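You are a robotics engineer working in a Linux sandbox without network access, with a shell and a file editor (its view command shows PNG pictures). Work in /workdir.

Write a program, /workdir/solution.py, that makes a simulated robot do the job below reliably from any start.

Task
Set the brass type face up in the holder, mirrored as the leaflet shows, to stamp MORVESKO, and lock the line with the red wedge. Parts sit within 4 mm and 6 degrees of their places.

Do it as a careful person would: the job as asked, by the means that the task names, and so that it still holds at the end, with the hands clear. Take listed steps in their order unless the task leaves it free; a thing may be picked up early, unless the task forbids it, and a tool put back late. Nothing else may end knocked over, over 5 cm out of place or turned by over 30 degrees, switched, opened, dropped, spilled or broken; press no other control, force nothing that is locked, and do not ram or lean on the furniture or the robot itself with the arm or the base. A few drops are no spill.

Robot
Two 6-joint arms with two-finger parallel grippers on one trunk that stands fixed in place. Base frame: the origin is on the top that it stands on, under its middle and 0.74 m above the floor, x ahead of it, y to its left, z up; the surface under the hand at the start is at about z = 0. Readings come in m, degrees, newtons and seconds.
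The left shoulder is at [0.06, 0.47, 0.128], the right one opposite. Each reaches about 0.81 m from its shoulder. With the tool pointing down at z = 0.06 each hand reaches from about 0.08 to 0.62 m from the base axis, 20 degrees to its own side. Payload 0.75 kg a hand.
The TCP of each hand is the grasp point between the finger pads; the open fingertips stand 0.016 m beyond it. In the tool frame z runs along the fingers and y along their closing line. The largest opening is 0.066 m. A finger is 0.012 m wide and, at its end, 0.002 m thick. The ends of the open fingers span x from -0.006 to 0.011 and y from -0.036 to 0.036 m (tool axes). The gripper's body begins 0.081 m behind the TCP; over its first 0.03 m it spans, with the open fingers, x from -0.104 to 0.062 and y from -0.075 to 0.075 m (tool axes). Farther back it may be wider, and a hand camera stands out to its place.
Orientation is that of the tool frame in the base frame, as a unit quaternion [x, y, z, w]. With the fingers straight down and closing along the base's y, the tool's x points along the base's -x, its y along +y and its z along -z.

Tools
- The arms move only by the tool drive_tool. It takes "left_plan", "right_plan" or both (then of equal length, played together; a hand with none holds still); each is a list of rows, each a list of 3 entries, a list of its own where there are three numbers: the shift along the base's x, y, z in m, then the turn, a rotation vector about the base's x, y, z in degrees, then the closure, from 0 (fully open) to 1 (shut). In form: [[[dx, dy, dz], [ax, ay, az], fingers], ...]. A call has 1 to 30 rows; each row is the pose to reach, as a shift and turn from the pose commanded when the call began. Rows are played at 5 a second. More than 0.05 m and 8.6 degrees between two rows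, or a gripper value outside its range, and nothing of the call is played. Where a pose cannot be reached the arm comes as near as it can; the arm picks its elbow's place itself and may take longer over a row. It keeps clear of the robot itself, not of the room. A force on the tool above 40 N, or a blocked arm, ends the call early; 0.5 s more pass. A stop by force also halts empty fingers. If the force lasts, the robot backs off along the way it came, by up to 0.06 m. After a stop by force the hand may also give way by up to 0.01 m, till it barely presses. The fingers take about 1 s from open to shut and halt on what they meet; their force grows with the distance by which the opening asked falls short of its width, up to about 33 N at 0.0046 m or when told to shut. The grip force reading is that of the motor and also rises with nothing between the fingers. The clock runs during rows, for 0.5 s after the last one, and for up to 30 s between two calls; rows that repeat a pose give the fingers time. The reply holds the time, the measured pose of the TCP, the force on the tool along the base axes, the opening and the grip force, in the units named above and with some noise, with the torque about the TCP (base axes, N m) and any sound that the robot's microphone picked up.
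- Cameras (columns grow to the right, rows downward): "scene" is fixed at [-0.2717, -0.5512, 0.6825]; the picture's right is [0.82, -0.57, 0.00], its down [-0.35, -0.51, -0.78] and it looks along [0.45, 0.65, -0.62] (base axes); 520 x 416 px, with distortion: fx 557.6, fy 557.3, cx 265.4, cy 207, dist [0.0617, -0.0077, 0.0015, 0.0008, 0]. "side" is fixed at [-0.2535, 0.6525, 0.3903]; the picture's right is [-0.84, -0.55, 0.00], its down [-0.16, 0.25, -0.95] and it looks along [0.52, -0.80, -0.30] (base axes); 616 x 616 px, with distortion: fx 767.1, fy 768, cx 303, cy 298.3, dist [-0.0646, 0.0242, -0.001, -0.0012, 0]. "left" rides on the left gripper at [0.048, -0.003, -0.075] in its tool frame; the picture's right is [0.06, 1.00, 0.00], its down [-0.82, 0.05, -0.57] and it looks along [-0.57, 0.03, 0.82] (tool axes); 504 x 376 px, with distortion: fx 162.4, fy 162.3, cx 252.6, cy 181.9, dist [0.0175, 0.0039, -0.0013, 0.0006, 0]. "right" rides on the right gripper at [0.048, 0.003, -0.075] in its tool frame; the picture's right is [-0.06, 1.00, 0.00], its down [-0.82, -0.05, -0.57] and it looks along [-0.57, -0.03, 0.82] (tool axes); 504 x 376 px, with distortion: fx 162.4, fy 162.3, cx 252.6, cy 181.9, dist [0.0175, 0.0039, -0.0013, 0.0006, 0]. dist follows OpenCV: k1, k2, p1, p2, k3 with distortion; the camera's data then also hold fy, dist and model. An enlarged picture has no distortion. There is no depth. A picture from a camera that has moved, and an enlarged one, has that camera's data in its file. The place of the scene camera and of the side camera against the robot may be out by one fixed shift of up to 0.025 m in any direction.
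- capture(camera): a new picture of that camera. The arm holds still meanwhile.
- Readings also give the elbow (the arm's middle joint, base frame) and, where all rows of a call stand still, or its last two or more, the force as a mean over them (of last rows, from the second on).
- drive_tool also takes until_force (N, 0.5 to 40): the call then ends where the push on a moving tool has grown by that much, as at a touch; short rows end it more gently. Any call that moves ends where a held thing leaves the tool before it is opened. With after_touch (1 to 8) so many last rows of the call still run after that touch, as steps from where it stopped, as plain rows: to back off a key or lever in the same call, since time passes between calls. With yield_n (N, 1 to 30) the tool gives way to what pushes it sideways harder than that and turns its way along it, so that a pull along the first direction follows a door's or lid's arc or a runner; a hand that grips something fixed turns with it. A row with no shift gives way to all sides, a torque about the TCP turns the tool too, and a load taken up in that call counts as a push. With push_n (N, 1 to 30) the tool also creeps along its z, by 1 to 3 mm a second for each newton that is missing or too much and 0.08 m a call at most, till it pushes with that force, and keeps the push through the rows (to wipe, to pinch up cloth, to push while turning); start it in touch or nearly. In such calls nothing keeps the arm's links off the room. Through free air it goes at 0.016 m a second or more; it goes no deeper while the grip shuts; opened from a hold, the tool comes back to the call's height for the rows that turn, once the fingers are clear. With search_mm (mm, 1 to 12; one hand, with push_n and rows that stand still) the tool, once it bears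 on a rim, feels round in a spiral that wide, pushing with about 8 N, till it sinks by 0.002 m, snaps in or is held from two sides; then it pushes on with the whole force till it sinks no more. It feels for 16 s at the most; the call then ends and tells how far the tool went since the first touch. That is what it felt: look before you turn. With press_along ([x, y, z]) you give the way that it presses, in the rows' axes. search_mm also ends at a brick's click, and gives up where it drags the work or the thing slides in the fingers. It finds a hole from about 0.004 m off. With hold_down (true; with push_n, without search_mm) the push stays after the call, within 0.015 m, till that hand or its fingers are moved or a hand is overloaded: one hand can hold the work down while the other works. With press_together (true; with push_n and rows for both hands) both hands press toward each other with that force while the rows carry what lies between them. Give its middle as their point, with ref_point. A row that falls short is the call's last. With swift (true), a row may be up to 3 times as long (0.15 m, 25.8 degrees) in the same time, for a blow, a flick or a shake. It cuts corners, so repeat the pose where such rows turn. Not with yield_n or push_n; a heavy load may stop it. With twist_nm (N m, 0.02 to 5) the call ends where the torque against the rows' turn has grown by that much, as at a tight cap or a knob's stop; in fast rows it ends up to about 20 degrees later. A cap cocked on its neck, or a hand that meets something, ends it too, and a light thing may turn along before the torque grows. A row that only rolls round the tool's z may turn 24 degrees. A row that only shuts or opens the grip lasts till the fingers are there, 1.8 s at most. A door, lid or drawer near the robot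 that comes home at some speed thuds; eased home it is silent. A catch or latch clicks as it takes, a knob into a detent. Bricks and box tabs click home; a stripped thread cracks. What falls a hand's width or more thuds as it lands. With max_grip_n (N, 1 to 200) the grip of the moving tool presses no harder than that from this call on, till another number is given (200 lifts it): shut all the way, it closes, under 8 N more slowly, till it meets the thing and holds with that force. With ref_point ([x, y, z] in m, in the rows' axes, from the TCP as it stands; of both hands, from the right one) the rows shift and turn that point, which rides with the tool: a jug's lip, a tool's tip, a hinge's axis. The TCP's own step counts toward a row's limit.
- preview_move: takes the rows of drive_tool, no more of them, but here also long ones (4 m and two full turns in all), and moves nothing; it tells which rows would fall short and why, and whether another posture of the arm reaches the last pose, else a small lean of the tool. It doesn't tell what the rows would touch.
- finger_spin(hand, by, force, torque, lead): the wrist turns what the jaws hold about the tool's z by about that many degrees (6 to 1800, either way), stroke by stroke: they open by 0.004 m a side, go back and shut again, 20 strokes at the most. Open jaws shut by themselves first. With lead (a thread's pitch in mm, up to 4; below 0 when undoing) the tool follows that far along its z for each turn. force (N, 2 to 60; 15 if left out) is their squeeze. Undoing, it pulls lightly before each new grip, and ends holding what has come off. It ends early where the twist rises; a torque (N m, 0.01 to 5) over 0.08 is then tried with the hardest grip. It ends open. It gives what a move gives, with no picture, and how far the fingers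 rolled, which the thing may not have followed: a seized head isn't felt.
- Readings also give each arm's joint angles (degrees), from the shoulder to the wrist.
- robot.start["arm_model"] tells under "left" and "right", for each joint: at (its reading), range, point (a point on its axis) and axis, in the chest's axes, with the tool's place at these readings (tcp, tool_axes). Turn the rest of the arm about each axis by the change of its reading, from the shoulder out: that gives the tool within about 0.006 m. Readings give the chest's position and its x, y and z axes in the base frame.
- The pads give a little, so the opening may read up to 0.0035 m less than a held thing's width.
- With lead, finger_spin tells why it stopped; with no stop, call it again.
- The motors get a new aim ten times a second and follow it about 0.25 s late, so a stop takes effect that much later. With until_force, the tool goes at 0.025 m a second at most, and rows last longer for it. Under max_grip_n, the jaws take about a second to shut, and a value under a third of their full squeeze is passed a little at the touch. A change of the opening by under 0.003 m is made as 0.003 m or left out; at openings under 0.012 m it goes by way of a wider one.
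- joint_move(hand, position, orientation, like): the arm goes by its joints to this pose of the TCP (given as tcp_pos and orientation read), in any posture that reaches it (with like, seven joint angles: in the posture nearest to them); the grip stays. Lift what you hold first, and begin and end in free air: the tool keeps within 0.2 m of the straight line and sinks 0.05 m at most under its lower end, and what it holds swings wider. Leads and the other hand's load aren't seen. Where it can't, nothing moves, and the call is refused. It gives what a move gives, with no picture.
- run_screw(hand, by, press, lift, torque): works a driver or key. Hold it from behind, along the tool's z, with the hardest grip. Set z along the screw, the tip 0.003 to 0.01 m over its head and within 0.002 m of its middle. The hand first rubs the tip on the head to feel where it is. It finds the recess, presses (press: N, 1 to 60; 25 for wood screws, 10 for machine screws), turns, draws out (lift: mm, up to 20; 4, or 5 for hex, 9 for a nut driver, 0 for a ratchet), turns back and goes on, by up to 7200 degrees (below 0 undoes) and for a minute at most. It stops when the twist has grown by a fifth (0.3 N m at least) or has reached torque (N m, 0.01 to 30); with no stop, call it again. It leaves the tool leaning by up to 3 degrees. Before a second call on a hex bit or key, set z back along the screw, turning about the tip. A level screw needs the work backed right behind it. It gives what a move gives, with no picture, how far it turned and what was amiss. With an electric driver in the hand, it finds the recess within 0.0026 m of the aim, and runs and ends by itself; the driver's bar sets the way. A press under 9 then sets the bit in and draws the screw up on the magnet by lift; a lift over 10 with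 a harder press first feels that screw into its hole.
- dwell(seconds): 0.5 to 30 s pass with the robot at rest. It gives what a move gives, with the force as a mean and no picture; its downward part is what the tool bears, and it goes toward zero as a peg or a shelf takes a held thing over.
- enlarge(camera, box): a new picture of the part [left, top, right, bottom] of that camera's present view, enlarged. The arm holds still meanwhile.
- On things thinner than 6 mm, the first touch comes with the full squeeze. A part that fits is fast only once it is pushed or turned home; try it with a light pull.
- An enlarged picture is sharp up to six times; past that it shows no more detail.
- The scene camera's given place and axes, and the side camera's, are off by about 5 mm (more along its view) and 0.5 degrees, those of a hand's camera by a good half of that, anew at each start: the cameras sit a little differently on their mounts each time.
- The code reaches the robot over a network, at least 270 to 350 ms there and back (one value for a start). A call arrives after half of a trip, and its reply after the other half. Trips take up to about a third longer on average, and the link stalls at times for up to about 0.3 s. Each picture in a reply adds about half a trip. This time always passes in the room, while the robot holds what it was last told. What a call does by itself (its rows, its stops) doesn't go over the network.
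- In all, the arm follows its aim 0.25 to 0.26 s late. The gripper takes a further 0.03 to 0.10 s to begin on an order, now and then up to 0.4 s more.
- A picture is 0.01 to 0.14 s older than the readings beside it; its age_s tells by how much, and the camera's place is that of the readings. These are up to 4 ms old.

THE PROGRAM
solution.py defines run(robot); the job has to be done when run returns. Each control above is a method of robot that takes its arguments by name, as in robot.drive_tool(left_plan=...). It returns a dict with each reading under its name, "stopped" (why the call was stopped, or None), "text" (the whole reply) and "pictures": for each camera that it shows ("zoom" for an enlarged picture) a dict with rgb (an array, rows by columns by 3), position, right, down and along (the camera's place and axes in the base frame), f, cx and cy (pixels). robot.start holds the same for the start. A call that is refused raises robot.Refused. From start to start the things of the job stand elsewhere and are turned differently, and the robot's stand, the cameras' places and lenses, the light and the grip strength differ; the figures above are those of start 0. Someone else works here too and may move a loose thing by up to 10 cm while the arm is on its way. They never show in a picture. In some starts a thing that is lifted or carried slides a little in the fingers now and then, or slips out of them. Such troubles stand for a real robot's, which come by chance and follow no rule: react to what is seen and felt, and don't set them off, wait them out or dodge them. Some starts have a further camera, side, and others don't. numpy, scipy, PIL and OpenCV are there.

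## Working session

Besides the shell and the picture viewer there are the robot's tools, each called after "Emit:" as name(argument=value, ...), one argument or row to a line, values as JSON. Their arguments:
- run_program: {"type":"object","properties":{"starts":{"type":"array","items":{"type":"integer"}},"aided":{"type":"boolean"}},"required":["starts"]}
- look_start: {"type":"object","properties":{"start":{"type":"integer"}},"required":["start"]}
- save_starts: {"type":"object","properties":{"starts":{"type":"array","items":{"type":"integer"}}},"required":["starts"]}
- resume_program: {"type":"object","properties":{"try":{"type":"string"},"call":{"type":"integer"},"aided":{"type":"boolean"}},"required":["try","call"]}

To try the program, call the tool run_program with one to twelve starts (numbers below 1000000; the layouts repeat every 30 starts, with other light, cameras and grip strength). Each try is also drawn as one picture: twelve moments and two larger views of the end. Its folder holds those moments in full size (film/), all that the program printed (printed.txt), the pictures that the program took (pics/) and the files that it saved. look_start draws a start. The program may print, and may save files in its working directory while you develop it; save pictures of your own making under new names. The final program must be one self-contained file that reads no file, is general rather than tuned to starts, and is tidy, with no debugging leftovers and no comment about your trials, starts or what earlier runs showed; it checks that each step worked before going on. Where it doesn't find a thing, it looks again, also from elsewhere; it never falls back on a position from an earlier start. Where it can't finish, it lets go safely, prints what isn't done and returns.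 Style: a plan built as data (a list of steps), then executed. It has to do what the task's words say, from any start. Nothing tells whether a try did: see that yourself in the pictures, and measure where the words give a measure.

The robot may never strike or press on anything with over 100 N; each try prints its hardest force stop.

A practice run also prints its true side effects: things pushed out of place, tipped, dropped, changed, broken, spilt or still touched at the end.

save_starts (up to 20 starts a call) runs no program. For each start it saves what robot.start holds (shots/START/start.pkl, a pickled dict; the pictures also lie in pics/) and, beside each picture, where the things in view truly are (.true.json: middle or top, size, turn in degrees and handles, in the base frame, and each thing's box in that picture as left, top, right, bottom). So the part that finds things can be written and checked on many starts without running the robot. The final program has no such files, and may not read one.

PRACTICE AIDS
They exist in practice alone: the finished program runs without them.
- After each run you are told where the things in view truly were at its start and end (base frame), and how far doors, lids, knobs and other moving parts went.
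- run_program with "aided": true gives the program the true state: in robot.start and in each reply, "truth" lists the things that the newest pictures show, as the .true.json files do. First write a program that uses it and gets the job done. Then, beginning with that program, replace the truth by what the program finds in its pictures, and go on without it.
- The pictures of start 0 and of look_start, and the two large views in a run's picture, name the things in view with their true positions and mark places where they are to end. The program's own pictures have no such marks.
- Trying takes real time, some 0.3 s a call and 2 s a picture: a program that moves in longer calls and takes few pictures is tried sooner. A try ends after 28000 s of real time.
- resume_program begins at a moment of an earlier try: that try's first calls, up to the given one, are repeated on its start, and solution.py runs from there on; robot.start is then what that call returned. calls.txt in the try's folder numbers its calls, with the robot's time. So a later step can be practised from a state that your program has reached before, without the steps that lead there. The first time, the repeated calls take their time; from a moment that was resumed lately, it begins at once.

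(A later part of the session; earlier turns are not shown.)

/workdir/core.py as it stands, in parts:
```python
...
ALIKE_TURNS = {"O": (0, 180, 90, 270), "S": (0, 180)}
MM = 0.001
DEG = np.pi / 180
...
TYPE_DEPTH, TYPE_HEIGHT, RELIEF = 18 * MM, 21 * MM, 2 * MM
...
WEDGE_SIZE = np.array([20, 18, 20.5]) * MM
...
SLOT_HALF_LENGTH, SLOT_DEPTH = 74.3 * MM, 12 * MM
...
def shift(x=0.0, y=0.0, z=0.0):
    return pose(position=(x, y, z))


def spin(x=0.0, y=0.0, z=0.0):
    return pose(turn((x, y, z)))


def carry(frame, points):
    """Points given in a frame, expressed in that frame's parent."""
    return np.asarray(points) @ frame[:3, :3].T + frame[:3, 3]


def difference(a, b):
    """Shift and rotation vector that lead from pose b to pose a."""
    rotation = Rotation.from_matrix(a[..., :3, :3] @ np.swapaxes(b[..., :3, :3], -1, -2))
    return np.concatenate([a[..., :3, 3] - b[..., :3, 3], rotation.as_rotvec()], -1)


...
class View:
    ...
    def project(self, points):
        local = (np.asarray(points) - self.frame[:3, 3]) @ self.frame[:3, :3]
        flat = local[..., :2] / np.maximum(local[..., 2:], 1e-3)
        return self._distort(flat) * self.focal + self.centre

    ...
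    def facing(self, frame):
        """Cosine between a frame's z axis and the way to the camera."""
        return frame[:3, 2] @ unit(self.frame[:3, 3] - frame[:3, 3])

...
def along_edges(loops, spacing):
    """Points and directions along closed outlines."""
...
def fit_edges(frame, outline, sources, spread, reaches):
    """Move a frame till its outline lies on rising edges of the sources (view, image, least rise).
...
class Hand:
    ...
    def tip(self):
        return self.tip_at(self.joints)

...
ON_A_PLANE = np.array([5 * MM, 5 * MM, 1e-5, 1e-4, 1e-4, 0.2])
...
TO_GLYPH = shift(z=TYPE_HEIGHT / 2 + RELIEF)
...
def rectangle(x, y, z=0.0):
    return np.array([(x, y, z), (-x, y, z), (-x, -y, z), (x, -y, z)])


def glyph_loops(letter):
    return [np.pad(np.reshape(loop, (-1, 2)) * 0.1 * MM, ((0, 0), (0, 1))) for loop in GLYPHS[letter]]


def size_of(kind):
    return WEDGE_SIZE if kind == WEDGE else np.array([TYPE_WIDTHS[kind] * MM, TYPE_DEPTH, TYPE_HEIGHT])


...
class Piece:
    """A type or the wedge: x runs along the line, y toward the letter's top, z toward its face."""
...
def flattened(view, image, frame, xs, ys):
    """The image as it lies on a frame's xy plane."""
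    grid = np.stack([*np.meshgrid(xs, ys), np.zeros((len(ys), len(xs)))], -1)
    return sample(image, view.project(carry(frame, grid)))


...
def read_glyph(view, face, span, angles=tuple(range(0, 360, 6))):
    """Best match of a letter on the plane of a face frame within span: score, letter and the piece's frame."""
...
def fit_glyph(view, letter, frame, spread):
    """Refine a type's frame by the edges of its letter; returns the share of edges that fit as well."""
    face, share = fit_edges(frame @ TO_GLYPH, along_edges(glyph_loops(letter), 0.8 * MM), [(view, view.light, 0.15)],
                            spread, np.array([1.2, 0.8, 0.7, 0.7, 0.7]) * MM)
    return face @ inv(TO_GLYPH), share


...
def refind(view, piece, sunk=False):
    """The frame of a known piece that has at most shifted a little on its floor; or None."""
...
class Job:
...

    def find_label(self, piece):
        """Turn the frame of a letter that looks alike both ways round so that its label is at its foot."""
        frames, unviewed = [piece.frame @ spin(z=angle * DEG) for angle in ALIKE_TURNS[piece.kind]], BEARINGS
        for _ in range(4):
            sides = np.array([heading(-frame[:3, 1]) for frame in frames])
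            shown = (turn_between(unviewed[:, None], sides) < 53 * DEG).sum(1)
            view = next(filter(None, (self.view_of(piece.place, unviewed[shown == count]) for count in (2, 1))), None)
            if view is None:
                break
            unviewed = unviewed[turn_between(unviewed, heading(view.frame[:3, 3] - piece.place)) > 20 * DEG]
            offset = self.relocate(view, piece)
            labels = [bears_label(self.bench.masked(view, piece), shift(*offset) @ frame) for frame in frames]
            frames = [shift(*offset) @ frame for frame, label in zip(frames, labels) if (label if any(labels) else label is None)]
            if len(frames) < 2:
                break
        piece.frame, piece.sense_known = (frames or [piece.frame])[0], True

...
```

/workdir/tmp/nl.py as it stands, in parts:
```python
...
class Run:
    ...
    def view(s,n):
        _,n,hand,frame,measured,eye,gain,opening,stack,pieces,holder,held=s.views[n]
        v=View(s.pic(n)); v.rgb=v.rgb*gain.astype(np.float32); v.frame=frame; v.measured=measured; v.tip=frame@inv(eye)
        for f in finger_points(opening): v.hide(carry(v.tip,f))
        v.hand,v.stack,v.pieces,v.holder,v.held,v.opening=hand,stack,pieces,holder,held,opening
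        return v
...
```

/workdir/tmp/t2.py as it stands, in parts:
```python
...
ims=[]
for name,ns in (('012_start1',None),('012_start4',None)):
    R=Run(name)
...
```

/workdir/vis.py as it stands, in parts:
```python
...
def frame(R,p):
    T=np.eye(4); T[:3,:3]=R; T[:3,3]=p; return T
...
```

View /workdir/tmp/w.png

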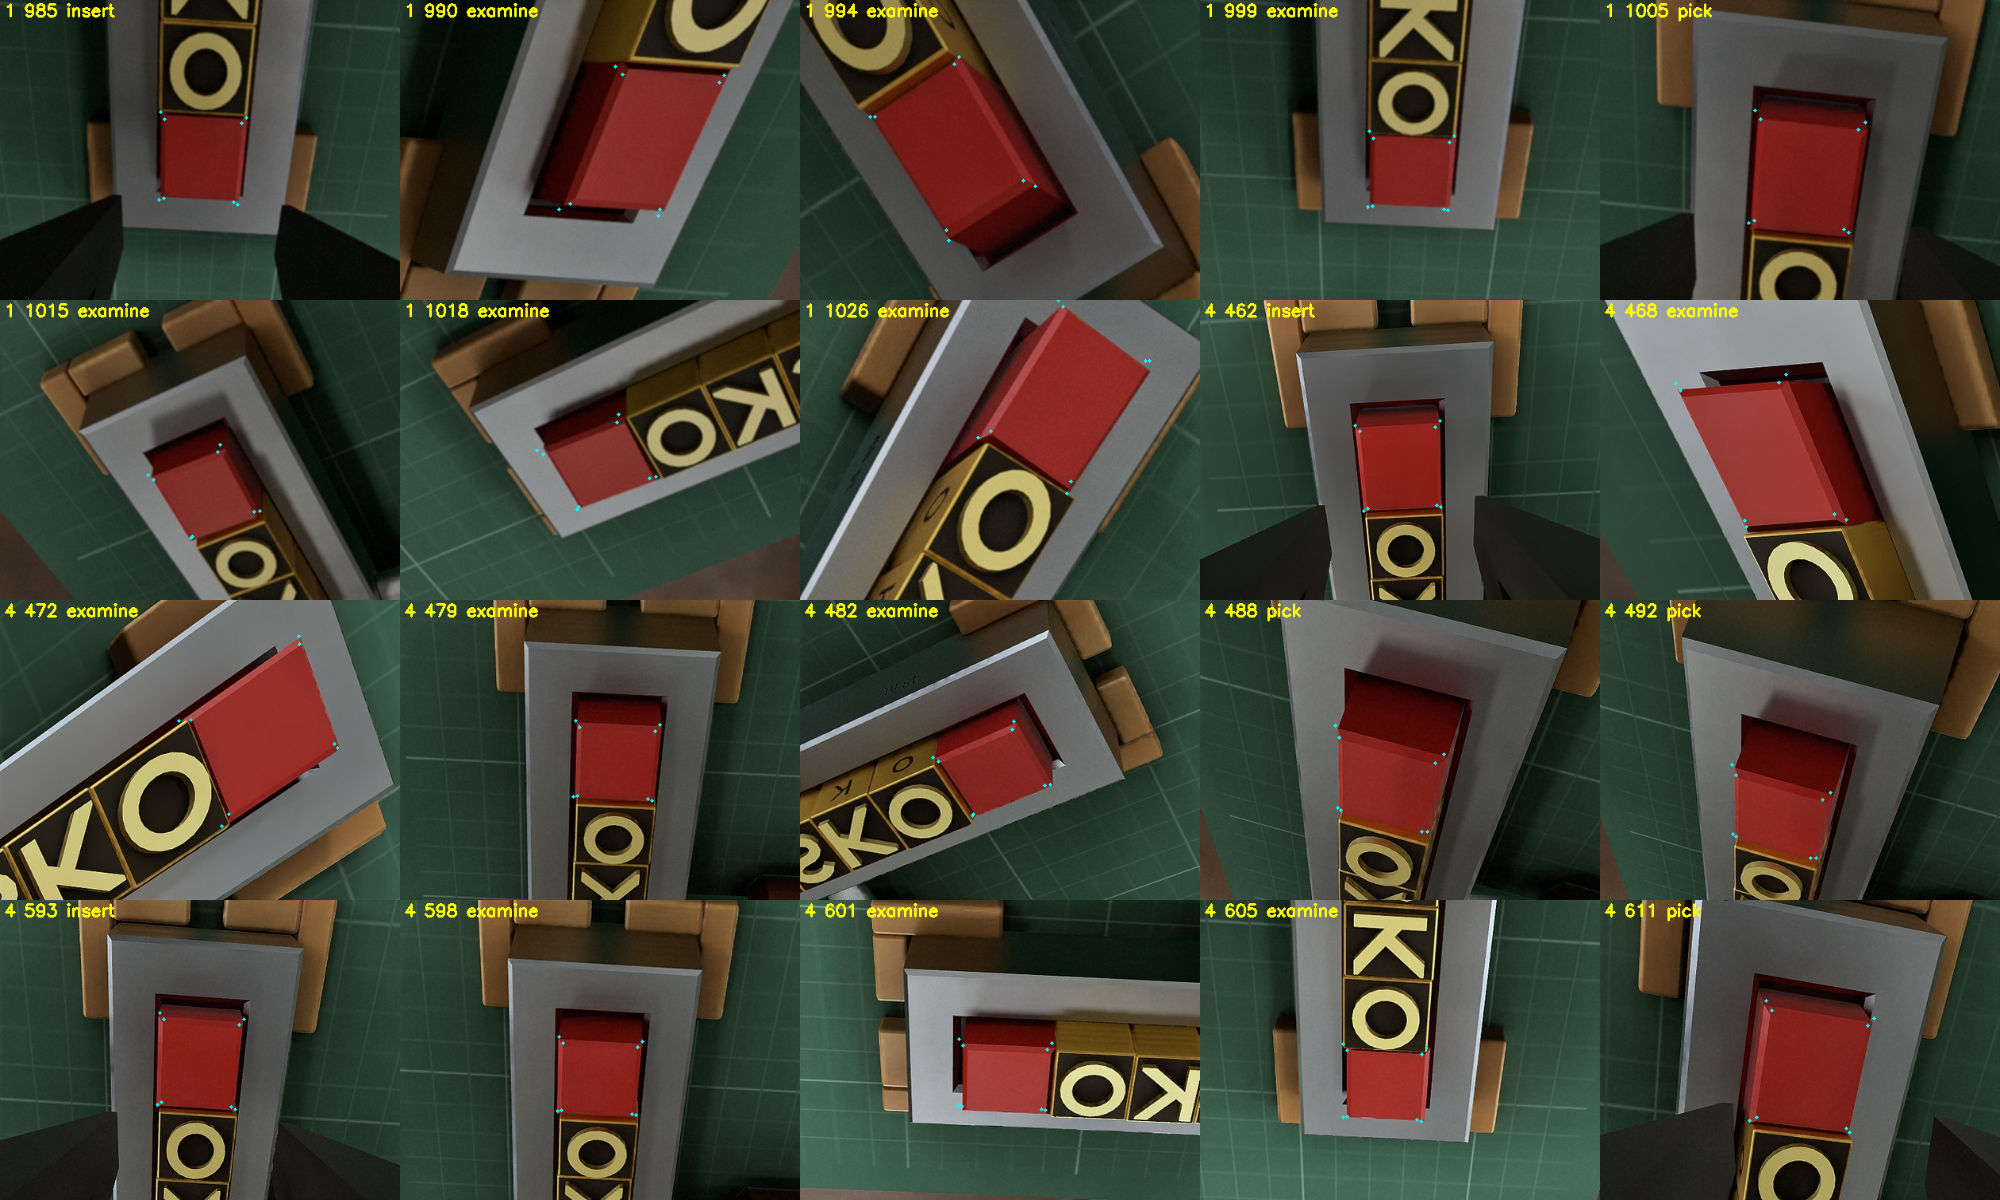

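```bash
cd /workdir && cat > tmp/t3.py <<'EOF'
from nl import *
import core
ims=[]
for name in ('012_start1','012_start4'):
    R=Run(name)
    for n,v in R.views.items():
        if R.calls[n][2]!='enlarge' or 'find_label' not in v[8]: continue
        V=R.view(n)
        p=min((p for p in v[9] if p[0] in 'OS'),key=lambda p:norm(V.project(p[1][:3,3])-V.size/2))
        f=refind(V,Piece(p[0],p[1]))
        f=shift(*(f-p[1])[:3,3])@p[1]
        im=np.clip(V.rgb,0,255).astype(np.uint8).copy()
        txt=''
        for a in ALIKE_TURNS[p[0]]:
            fr=f@spin(z=a*DEG)
            side = fr @ shift(y=-TYPE_DEPTH / 2) @ spin(x=np.pi / 2)
            if V.facing(side)<0.1: continue
            xs, ys = np.arange(-4.5, 4.6, 0.25) * MM, np.arange(0, 8.6, 0.25) * MM
            patch = cv2.GaussianBlur(flattened(V, V.light, side, xs, ys), (0, 0), 0.8)
            ink = cv2.morphologyEx(patch, cv2.MORPH_BLACKHAT, np.ones((9, 9), np.uint8)) / np.median(patch)
            txt+=' f%.2f b%.2f i%.2f'%(V.facing(side),np.median(flattened(V, V.brass, side, xs, ys)),np.percentile(ink,92))
            cv2.polylines(im,[V.project(carry(side@shift(0,4.25*MM),rectangle(4.5*MM,4.25*MM))).astype(np.int32)],True,(0,255,255))
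        cv2.putText(im,'%s %d'%(name[-1],n),(5,20),0,0.7,(255,255,0),2)
        cv2.putText(im,txt,(0,45),0,0.7,(255,255,0),2)
        ims.append(cv2.resize(im,(480,360)))
print(len(ims))
while len(ims)%4: ims.append(ims[0]*0)
cv2.imwrite('/workdir/tmp/w.png',np.vstack([np.hstack(ims[i:i+4]) for i in range(0,len(ims),4)])[...,::-1])
EOF
cd tmp; python t3.py
```

```text
12
```

View /workdir/tmp/w.png

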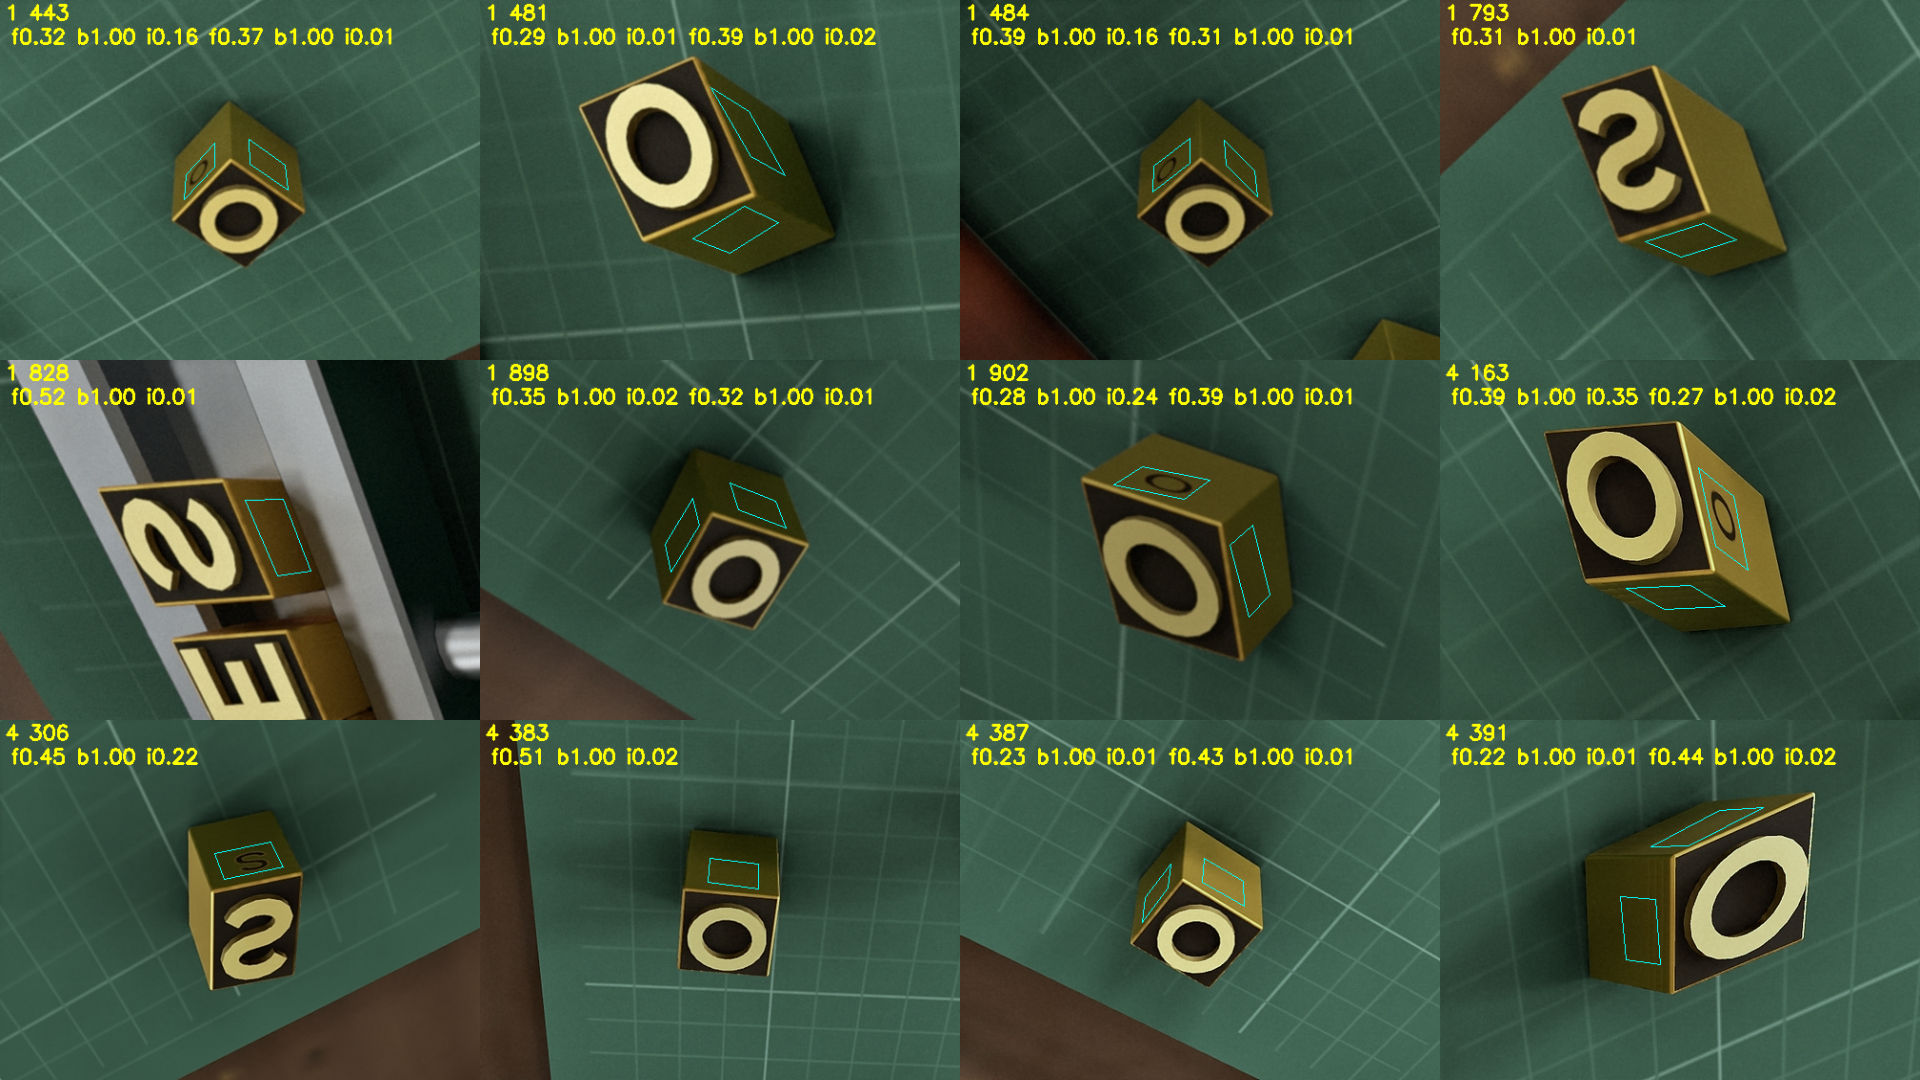

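```bash
cd /workdir && cat > tmp/t4.py <<'EOF'
from nl import *
def fit_wedge(view,frame,reaches):
    top=shift(z=WEDGE_SIZE[2]/2-0.5*MM)
    img=cv2.GaussianBlur(np.sqrt(np.maximum(view.rgb[...,0]-view.rgb[...,1:].max(2),0)),(0,0),1.0)
    face,share=fit_edges(frame@top,along_edges([rectangle(*WEDGE_SIZE[:2]/2-0.5*MM)],MM),[(view,img,0.15)],ON_A_PLANE,np.array(reaches)*MM)
    return face@inv(top),share
rng=np.random.default_rng(0)
for name in ('012_start1','012_start4'):
    R=Run(name)
    for n,v in R.views.items():
        if R.calls[n][2]!='enlarge': continue
        w=[p for p in v[9] if p[0]=='wedge']
        if not w or v[11]: continue
        loc=carry(inv(v[10]),w[0][1][:3,3])
        if abs(loc[0])>0.01 or abs(loc[1])>0.075: continue
        V=R.view(n)
        px=V.project(w[0][1][:3,3])
        if not (0<px[0]<V.size[0] and 0<px[1]<V.size[1]): continue
        seat=v[10]@shift(0,0.0628,WEDGE_SIZE[2]/2-SLOT_DEPTH)@spin(z=-np.pi/2)
        out=[]
        for d in ((0,0,0),(0,2.5,0),(0,-2.5,0),(1.5,0,0),(0,0,-5)):
            f,s=fit_wedge(V,shift(*np.array(d)*MM)@seat,(3,2,1.5,1,1))
            out.append('%s %.2f'%(np.round((difference(f,seat)/[MM,MM,MM,DEG,DEG,DEG])[[0,1,5]],1),s))
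        print(name[-1],n,v[8][-1][:4],' | '.join(out))
EOF
cd tmp; python t4.py
```

```text
1 985 inse [ 0.1 -0.4  0.1] 0.74 | [ 0.1 -0.4  0.2] 0.69 | [ 0.1 -0.4  0.1] 0.72 | [ 0.4 -0.4 -0. ] 0.74 | [0.5 1.4 0.3] 0.72
1 990 exam [-0.1 -0.4  0.2] 0.81 | [-0.   1.7  0.7] 0.49 | [-0.1 -0.4  0.1] 0.85 | [ 0.1 -0.4  0.2] 0.72 | [ 2.5 -0.5  0.4] 0.47
1 994 exam [-0.2  0.1  0.1] 0.94 | [-0.2  0.2  0.9] 0.85 | [ 0.1 -2.5  0.2] 0.47 | [-0.1  0.1  0.1] 0.76 | [-1.8 -2.1  0.8] 0.46
1 999 exam [ 0.1 -0.4  0. ] 0.74 | [ 0.  -0.4  0.1] 0.68 | [ 0.1 -0.4  0. ] 0.74 | [ 0.3 -0.4  0. ] 0.74 | [0.5 3.1 0.2] 0.74
1 1005 pick [ 0.1 -0.7  0. ] 0.74 | [ 0.2  2.7 -0.3] 0.53 | [ 0.2 -3.3 -0.4] 0.50 | [ 0.9 -0.7  0. ] 0.74 | [-0.   1.2 -0.2] 0.62
1 1015 exam [ 0.3 -0.5 -2.3] 0.88 | [ 0.8  5.1 -2.4] 0.42 | [ 0.3 -3.9 -0. ] 0.53 | [ 0.6 -0.5 -2.4] 0.74 | [-0.6  2.4 -2.2] 0.46
1 1018 exam [ 0.1 -0.7 -2.5] 0.75 | [ 0.2 -0.7 -2.5] 0.74 | [ 0.1 -0.7 -2.4] 0.89 | [ 0.3 -0.7 -2.6] 0.74 | [ 2.4  0.6 -3.8] 0.65
1 1026 exam [ 0.3 -0.2 -0.6] 0.62 | [ 0.3 -0.1 -1.3] 0.72 | [ 0.3 -0.4  0.7] 0.57 | [ 0.7 -0.2 -2. ] 0.68 | [-1.3  1.9  0.4] 0.42
4 462 inse [-0.   0.1  0.1] 0.86 | [-0.   3.3  0.7] 0.61 | [ 0.1 -2.4  0.3] 0.53 | [0.2 0.1 0.1] 0.74 | [0.3 1.8 0.7] 0.46
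4 468 exam [ 0.1 -0.3  0.1] 1.00 | [ 0.2 -0.1  2.6] 0.56 | [ 0.1 -0.3  0.1] 1.00 | [ 0.3 -0.3  0.1] 0.74 | [ 3.1 -0.2 -0.6] 0.60
4 472 exam [-0.   0.3  0. ] 0.74 | [-0.   0.3  0.1] 0.74 | [-0.   0.3  0. ] 0.74 | [0.3 0.3 0. ] 0.74 | [-0.4 -0.7 -0.9] 0.29
4 479 exam [0.2 0.3 0. ] 0.74 | [0.2 0.3 0. ] 0.74 | [ 0.2 -2.7 -0.4] 0.57 | [ 0.5  0.3 -0. ] 0.74 | [-0.   3.5  0.6] 0.50
4 482 exam [ 0.7  0.8 -0.1] 0.71 | [ 0.6  2.3 -3.1] 0.32 | [ 0.6 -1.6 -0.2] 0.50 | [ 0.7  0.8 -0.1] 0.71 | [-2.4 -0.5 -0.4] 0.43
4 488 pick [0.5 0.6 0.1] 0.60 | [ 0.5  0.7 -0.1] 0.62 | [ 0.5 -4.3  0.1] 0.61 | [ 0.9  0.6 -0.3] 0.50 | [0.7 0.  0.1] 0.22
4 492 pick [0.4 0.5 0. ] 0.51 | [ 0.5  0.6 -0.2] 0.57 | [ 0.5 -4.5  0.3] 0.58 | [ 1.   0.5 -0.3] 0.50 | [0.8 0.  1.7] 0.21
4 593 inse [-0.2 -0.1 -0. ] 0.88 | [-0.3  4.5  0.3] 0.68 | [-0.2 -0.1  0.2] 0.81 | [-0.1 -0.1 -0.1] 0.74 | [0.2 1.3 0.4] 0.39
4 598 exam [-0.1  0.  -0.1] 0.76 | [-0.1  0.  -0. ] 0.81 | [ 0.1 -2.9  0.5] 0.50 | [ 0.  0. -0.] 0.74 | [0.2 3.3 1.2] 0.43
4 601 exam [-0.4 -0.4 -0.2] 0.94 | [-0.4 -0.4 -0.1] 0.93 | [-0.4 -0.4 -0.2] 0.99 | [-0.3 -0.4 -0.2] 0.79 | [ 2.1 -0.5  0.4] 0.64
4 605 exam [-0.5  0.1  0.1] 0.74 | [-0.5  0.1  0.1] 0.74 | [-0.5  0.1  0.1] 0.74 | [-0.5  0.1  0. ] 0.74 | [ 0.1  3.8 -0.1] 0.74
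4 611 pick [-0.3 -0.1 -0. ] 0.86 | [-0.5  4.5  0.1] 0.56 | [-0.3 -0.1 -0.1] 0.86 | [-0.2 -0.1 -0. ] 0.74 | [-0.2  1.3  1.1] 0.47
4 671 inse [-0.2 -0.1 -0. ] 0.82 | [-0.4  4.6  0.2] 0.71 | [-0.2 -0.1  0. ] 0.79 | [-0.2 -0.1  0. ] 0.74 | [0.2 1.1 2.4] 0.42
4 691 insp [ 0.1 -0.5 -0.5] 0.79 | [ 0.2 -0.5 -0.5] 0.79 | [ 0.1 -0.5 -0.5] 0.96 | [ 0.2 -0.5 -0.5] 0.71 | [ 2.6 -1.9 -0. ] 0.58
4 694 insp [-0.  -0.1 -0.2] 0.85 | [0.2 3.7 1.4] 0.43 | [-0.  -1.5  5. ] 0.39 | [ 0.4 -0.1 -0.2] 0.74 | [1.3 2.  1.5] 0.50
```

```bash
cd /workdir && cat > tmp/t5.py <<'EOF'
from nl import *
import core
def fit2(view, letter, frame, spread, inset):
    rim=rectangle(*size_of(letter)[:2]/2-inset*MM,-RELIEF)[::-1]
    face, share = fit_edges(frame @ TO_GLYPH, along_edges([*glyph_loops(letter),rim], 0.8 * MM), [(view, view.light, 0.15)],
                            spread, np.array([1.2, 0.8, 0.7, 0.7, 0.7]) * MM)
    return face @ inv(TO_GLYPH), share
for name in ('012_start1','012_start4'):
    R=Run(name)
    for n,v in R.views.items():
        if R.calls[n][2]!='enlarge' or v[8][-1] not in('insert','inspect'): continue
        V=R.view(n)
        ps=[(p[0],p[1]) for p in v[9] if p[0] in 'OS' and p[2] and norm(V.project(p[1][:3,3])-V.size/2)<150]
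        if v[11] and v[11][0] in 'O': ps.append((v[11][0],V.tip@inv(v[11][1])))
        for k,fr in ps:
            score, letter, frame = read_glyph(V, fr @ TO_GLYPH, 7 * MM, tuple(range(-24, 25, 4)))
            if letter!=k: continue
            o=[fit_glyph(V,k,frame,ON_A_PLANE)]+[fit2(V,k,frame,ON_A_PLANE,i) for i in (0.5,0.7,0.9)]
            print(name[-1],n,k,'%.2f'%score,' | '.join('%s %.2f'%(np.round((difference(f,fr)/[MM,MM,MM,DEG,DEG,DEG])[[0,1,5]],1),s) for f,s in o))
EOF
cd tmp; python t5.py
```

```text
1 457 O 0.85 [ 0.   0.4 -2.2] 0.95 | [ 0.   0.2 -0.2] 0.96 | [ 0.   0.3 -0.2] 0.89 | [ 0.   0.4 -0.3] 0.75
1 503 O 0.85 [ 0.1 -0.1 -3.6] 0.93 | [ 0.1 -0.3  0.1] 0.94 | [ 0.  -0.1 -0.2] 0.84 | [ 0.1 -0.  -0.5] 0.75
1 514 O 0.93 [ 0.4 -1.1 -3.2] 1.00 | [ 0.4 -1.2 -0. ] 0.97 | [ 0.4 -1.1 -0.1] 0.99 | [ 0.4 -1.1 -1.6] 0.76
1 542 O 0.92 [ 0.4 -1.2 -3. ] 1.00 | [ 0.4 -1.4 -0.1] 0.96 | [ 0.4 -1.3 -0.1] 0.96 | [ 0.4 -1.2 -0.8] 0.81
1 592 O 0.72 [  0.5  -1.4 -15.3] 0.83 | [  0.5  -1.7 -16.2] 0.49 | [  0.5  -1.5 -14.3] 0.51 | [  0.5  -1.5 -12.7] 0.50
1 629 O 0.83 [  0.4  -1.3 -16.3] 0.77 | [ 0.4 -1.3 -6.1] 0.55 | [ 0.4 -1.3 -4.6] 0.62 | [ 0.4 -1.3 -8.9] 0.51
1 667 O 0.91 [ 0.5 -1.3 -3.2] 0.95 | [ 0.5 -1.4  0.3] 0.75 | [ 0.5 -1.6  0.7] 0.72 | [ 0.5 -1.6  0.3] 0.73
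1 704 O 0.90 [ 0.4 -1.2 -3.9] 0.90 | [ 0.3 -1.4  0.1] 0.79 | [ 0.3 -1.4  0.2] 0.78 | [ 0.4 -1.3 -1.7] 0.70
1 745 O 0.91 [ 0.6 -1.  -8.2] 0.98 | [ 0.5 -1.1 -0.4] 0.73 | [ 0.5 -1.3 -0. ] 0.70 | [ 0.6 -1.3 -1.6] 0.59
1 819 S 0.92 [0.4 2.4 0.1] 1.00 | [ 0.5  2.3 -0. ] 1.00 | [ 0.4  2.4 -0. ] 1.00 | [0.4 2.5 0.1] 0.75
1 852 O 0.73 [ 0.6 -1.8  4. ] 0.79 | [ 0.7 -2.4  0.4] 0.92 | [ 0.7 -2.2  0.2] 0.99 | [ 0.7 -2.1 -0. ] 1.00
1 860 S 0.92 [ 0.1 -1.9  0.7] 1.00 | [ 0.2 -2.1 -0.2] 0.94 | [ 0.2 -2.   0.1] 0.94 | [ 0.1 -1.8  0.3] 0.75
1 879 S 0.88 [-0.4 -1.3 -0.1] 0.97 | [-0.2 -1.1  0. ] 0.92 | [-0.2 -1.2  0. ] 0.96 | [-0.4 -1.3 -0.8] 0.81
1 892 S 0.88 [-0.4 -1.4  0.4] 1.00 | [-0.3 -1.3  0.3] 1.00 | [-0.3 -1.3  0.2] 1.00 | [-0.4 -1.4  0. ] 0.75
1 918 S 0.88 [ 0.  -1.9  1.5] 0.83 | [ 0.1 -2.2  0.3] 0.72 | [ 0.1 -2.3  0.5] 0.75 | [ 0.1 -2.2  1. ] 0.77
1 918 O 0.90 [ 0.2  0.5 -8.1] 0.95 | [ 0.2  0.4 -0.1] 0.88 | [ 0.1  0.4 -0.5] 0.88 | [ 0.   0.6 -1.2] 0.76
1 927 O 0.93 [ 0.4 -1.2 -2.7] 1.00 | [ 0.4 -1.4 -0. ] 0.98 | [ 0.4 -1.3 -0.1] 0.96 | [ 0.4 -1.2 -1.3] 0.78
1 927 S 0.69 [ 0.1 -1.7  3.6] 0.96 | [ 0.3 -2.3  0. ] 0.94 | [ 0.2 -2.1 -0. ] 1.00 | [ 0.1 -1.9  0.1] 0.88
1 973 O 0.90 [-0.  -0.9 -3.9] 1.00 | [ 0.  -0.7  0. ] 0.98 | [ 0.  -0.8  0. ] 0.98 | [-0.  -0.9 -0.8] 0.90
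1 985 O 0.93 [-0.1 -0.9 -4. ] 1.00 | [-0.1 -0.8 -0.1] 1.00 | [-0.1 -0.8 -0.1] 1.00 | [-0.1 -0.9 -1.9] 0.78
4 187 O 0.88 [ 0.1  1.7 -3.5] 0.90 | [ 0.1  1.9 -0. ] 0.92 | [0.1 1.8 0.2] 0.80 | [0.  1.7 0.2] 0.69
4 195 O 0.94 [-0.4  0.   1.8] 0.93 | [-0.4  0.1  0. ] 0.97 | [-0.4  0.   0.3] 0.85 | [-0.4  0.   2.4] 0.64
4 222 O 0.92 [-0.3 -0.1 -3.9] 1.00 | [-0.3 -0.1  0. ] 1.00 | [-0.3 -0.1 -0.6] 0.96 | [-0.3 -0.1 -3.2] 0.67
4 235 O 0.89 [-0.3 -0.3  0.8] 1.00 | [-0.3 -0.2 -0.1] 1.00 | [-0.3 -0.3  0.4] 0.97 | [-0.3 -0.3  2.8] 0.67
4 258 O 0.86 [ 0.1 -0.8 -2.7] 0.83 | [ 0.1 -0.9 -0.1] 0.73 | [ 0.1 -0.9 -2.1] 0.63 | [ 0.1 -0.9 -4.6] 0.54
4 266 O 0.57 [ 0.1 -0.5 22.1] 0.97 | [ 0.2 -0.5 18.9] 0.59 | [ 0.1 -0.5 15.2] 0.57 | [ 0.1 -0.5 17.1] 0.67
4 290 O 0.92 [ 0.2 -0.8 -3. ] 0.90 | [ 0.2 -1.  -0. ] 0.92 | [ 0.2 -0.9 -0.2] 0.86 | [ 0.1 -0.8 -0.7] 0.66
4 326 O 0.85 [ 0.  -0.9 -3.1] 0.90 | [ 0.1 -1.   0.2] 0.95 | [ 0.  -0.9 -0.2] 0.92 | [ 0.  -0.8 -0.7] 0.70
4 334 S 0.92 [-0.  -0.8  0.2] 0.97 | [ 0.  -1.  -0.1] 0.98 | [-0.  -0.9  0.1] 0.87 | [-0.  -0.8  0.3] 0.75
4 365 S 0.92 [-0.4 -0.5 -0.5] 1.00 | [-0.4 -0.4 -0.2] 1.00 | [-0.4 -0.5 -0.3] 0.88 | [-0.4 -0.6 -0.4] 0.75
4 377 S 0.88 [-0.4 -1.  -0.3] 1.00 | [-0.3 -0.9 -0. ] 1.00 | [-0.4 -1.  -0.2] 0.91 | [-0.4 -1.  -0.3] 0.74
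4 406 O 0.87 [-0.1  0.6 -4.2] 0.90 | [-0.1  0.7 -0.5] 0.92 | [-0.1  0.6 -1.1] 0.73 | [-0.   0.5 -0.9] 0.67
4 416 O 0.93 [ 0.4  0.7 -3.9] 1.00 | [ 0.4  0.8 -0.1] 0.99 | [ 0.4  0.7 -0.5] 0.92 | [ 0.4  0.7 -3. ] 0.66
4 449 S 0.85 [ 0.3 -1.6  0.3] 0.93 | [ 0.4 -1.8  0.2] 0.92 | [ 0.4 -1.7  0.4] 0.78 | [ 0.3 -1.5  0.6] 0.68
4 462 O 0.91 [ 0.7  0.2 11.1] 0.95 | [0.7 0.  0.3] 0.93 | [0.7 0.1 1.4] 0.80 | [0.7 0.1 4.8] 0.67
4 581 S 0.89 [ 0.4 -1.2  0.9] 0.93 | [ 0.5 -1.5  0.2] 0.92 | [ 0.5 -1.3  0.6] 0.80 | [ 0.4 -1.2  0.9] 0.73
4 593 O 0.90 [ 0.9  0.3 -1.3] 0.97 | [ 1.   0.2 -0.1] 0.98 | [ 0.9  0.3 -0.3] 0.84 | [ 0.9  0.3 -1.9] 0.64
4 658 S 0.87 [ 0.5 -1.4  0.7] 0.92 | [ 0.5 -1.7  0.2] 0.92 | [ 0.5 -1.5  0.3] 0.78 | [ 0.4 -1.4  0.6] 0.71
4 671 O 0.92 [0.8 0.1 7.7] 0.97 | [0.8 0.  0.1] 0.99 | [0.8 0.1 0.7] 0.85 | [0.8 0.1 4.2] 0.67
4 685 O 0.93 [ 0.1 -0.7 -5.1] 1.00 | [-0.  -0.8 -0.1] 0.96 | [ 0.  -0.7 -0.5] 0.85 | [ 0.1 -0.7 -2.9] 0.69
4 688 S 0.89 [-0.  -1.3 -0.1] 1.00 | [-0.1 -1.4  0. ] 1.00 | [-0.  -1.3 -0.1] 0.85 | [-0.  -1.3 -0.2] 0.61
4 691 O 0.91 [ 0.5 -0.1 -4.2] 1.00 | [ 0.4 -0.2 -0.1] 1.00 | [ 0.5 -0.1 -0.3] 0.90 | [ 0.5 -0.1 -2.2] 0.67
4 694 S 0.79 [ 0.2 -1.8  1. ] 0.98 | [ 0.2 -1.9  0.2] 0.99 | [ 0.2 -1.8  0.3] 0.99 | [ 0.2 -1.7  0.3] 0.79
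4 694 O 0.92 [ 0.7 -0.1 -5.3] 0.97 | [ 0.6 -0.2 -0.1] 0.94 | [ 0.7 -0.1 -0.4] 0.80 | [ 0.7 -0.1 -3.1] 0.65
```

```bash
cd /workdir && cat > tmp/t6.py <<'EOF'
from nl import *
R=Run('012_start4'); ims=[]
for n in (462,479,601,605,593,157,195,222):
    if n not in R.views: continue
    V=R.view(n); s=1 if n>400 else -1
    fr=V.holder@shift(0,s*0.08,-0.024+0.006)
    st=np.arange(-40,40,0.2)*MM
    im=np.stack([flattened(V,V.rgb[...,c],fr,st,st) for c in range(3)],-1); im=np.clip(im*1.3,0,255).astype(np.uint8).copy()
    for k in range(0,400,50): im[k,::4]=255; im[::4,k]=255
    ims.append(im)
while len(ims)%4: ims.append(ims[0]*0)
cv2.imwrite('/workdir/tmp/w.png',np.vstack([np.hstack(ims[i:i+4]) for i in range(0,len(ims),4)])[...,::-1])
EOF
cd tmp; python t6.py
```

```text
(no output)
```

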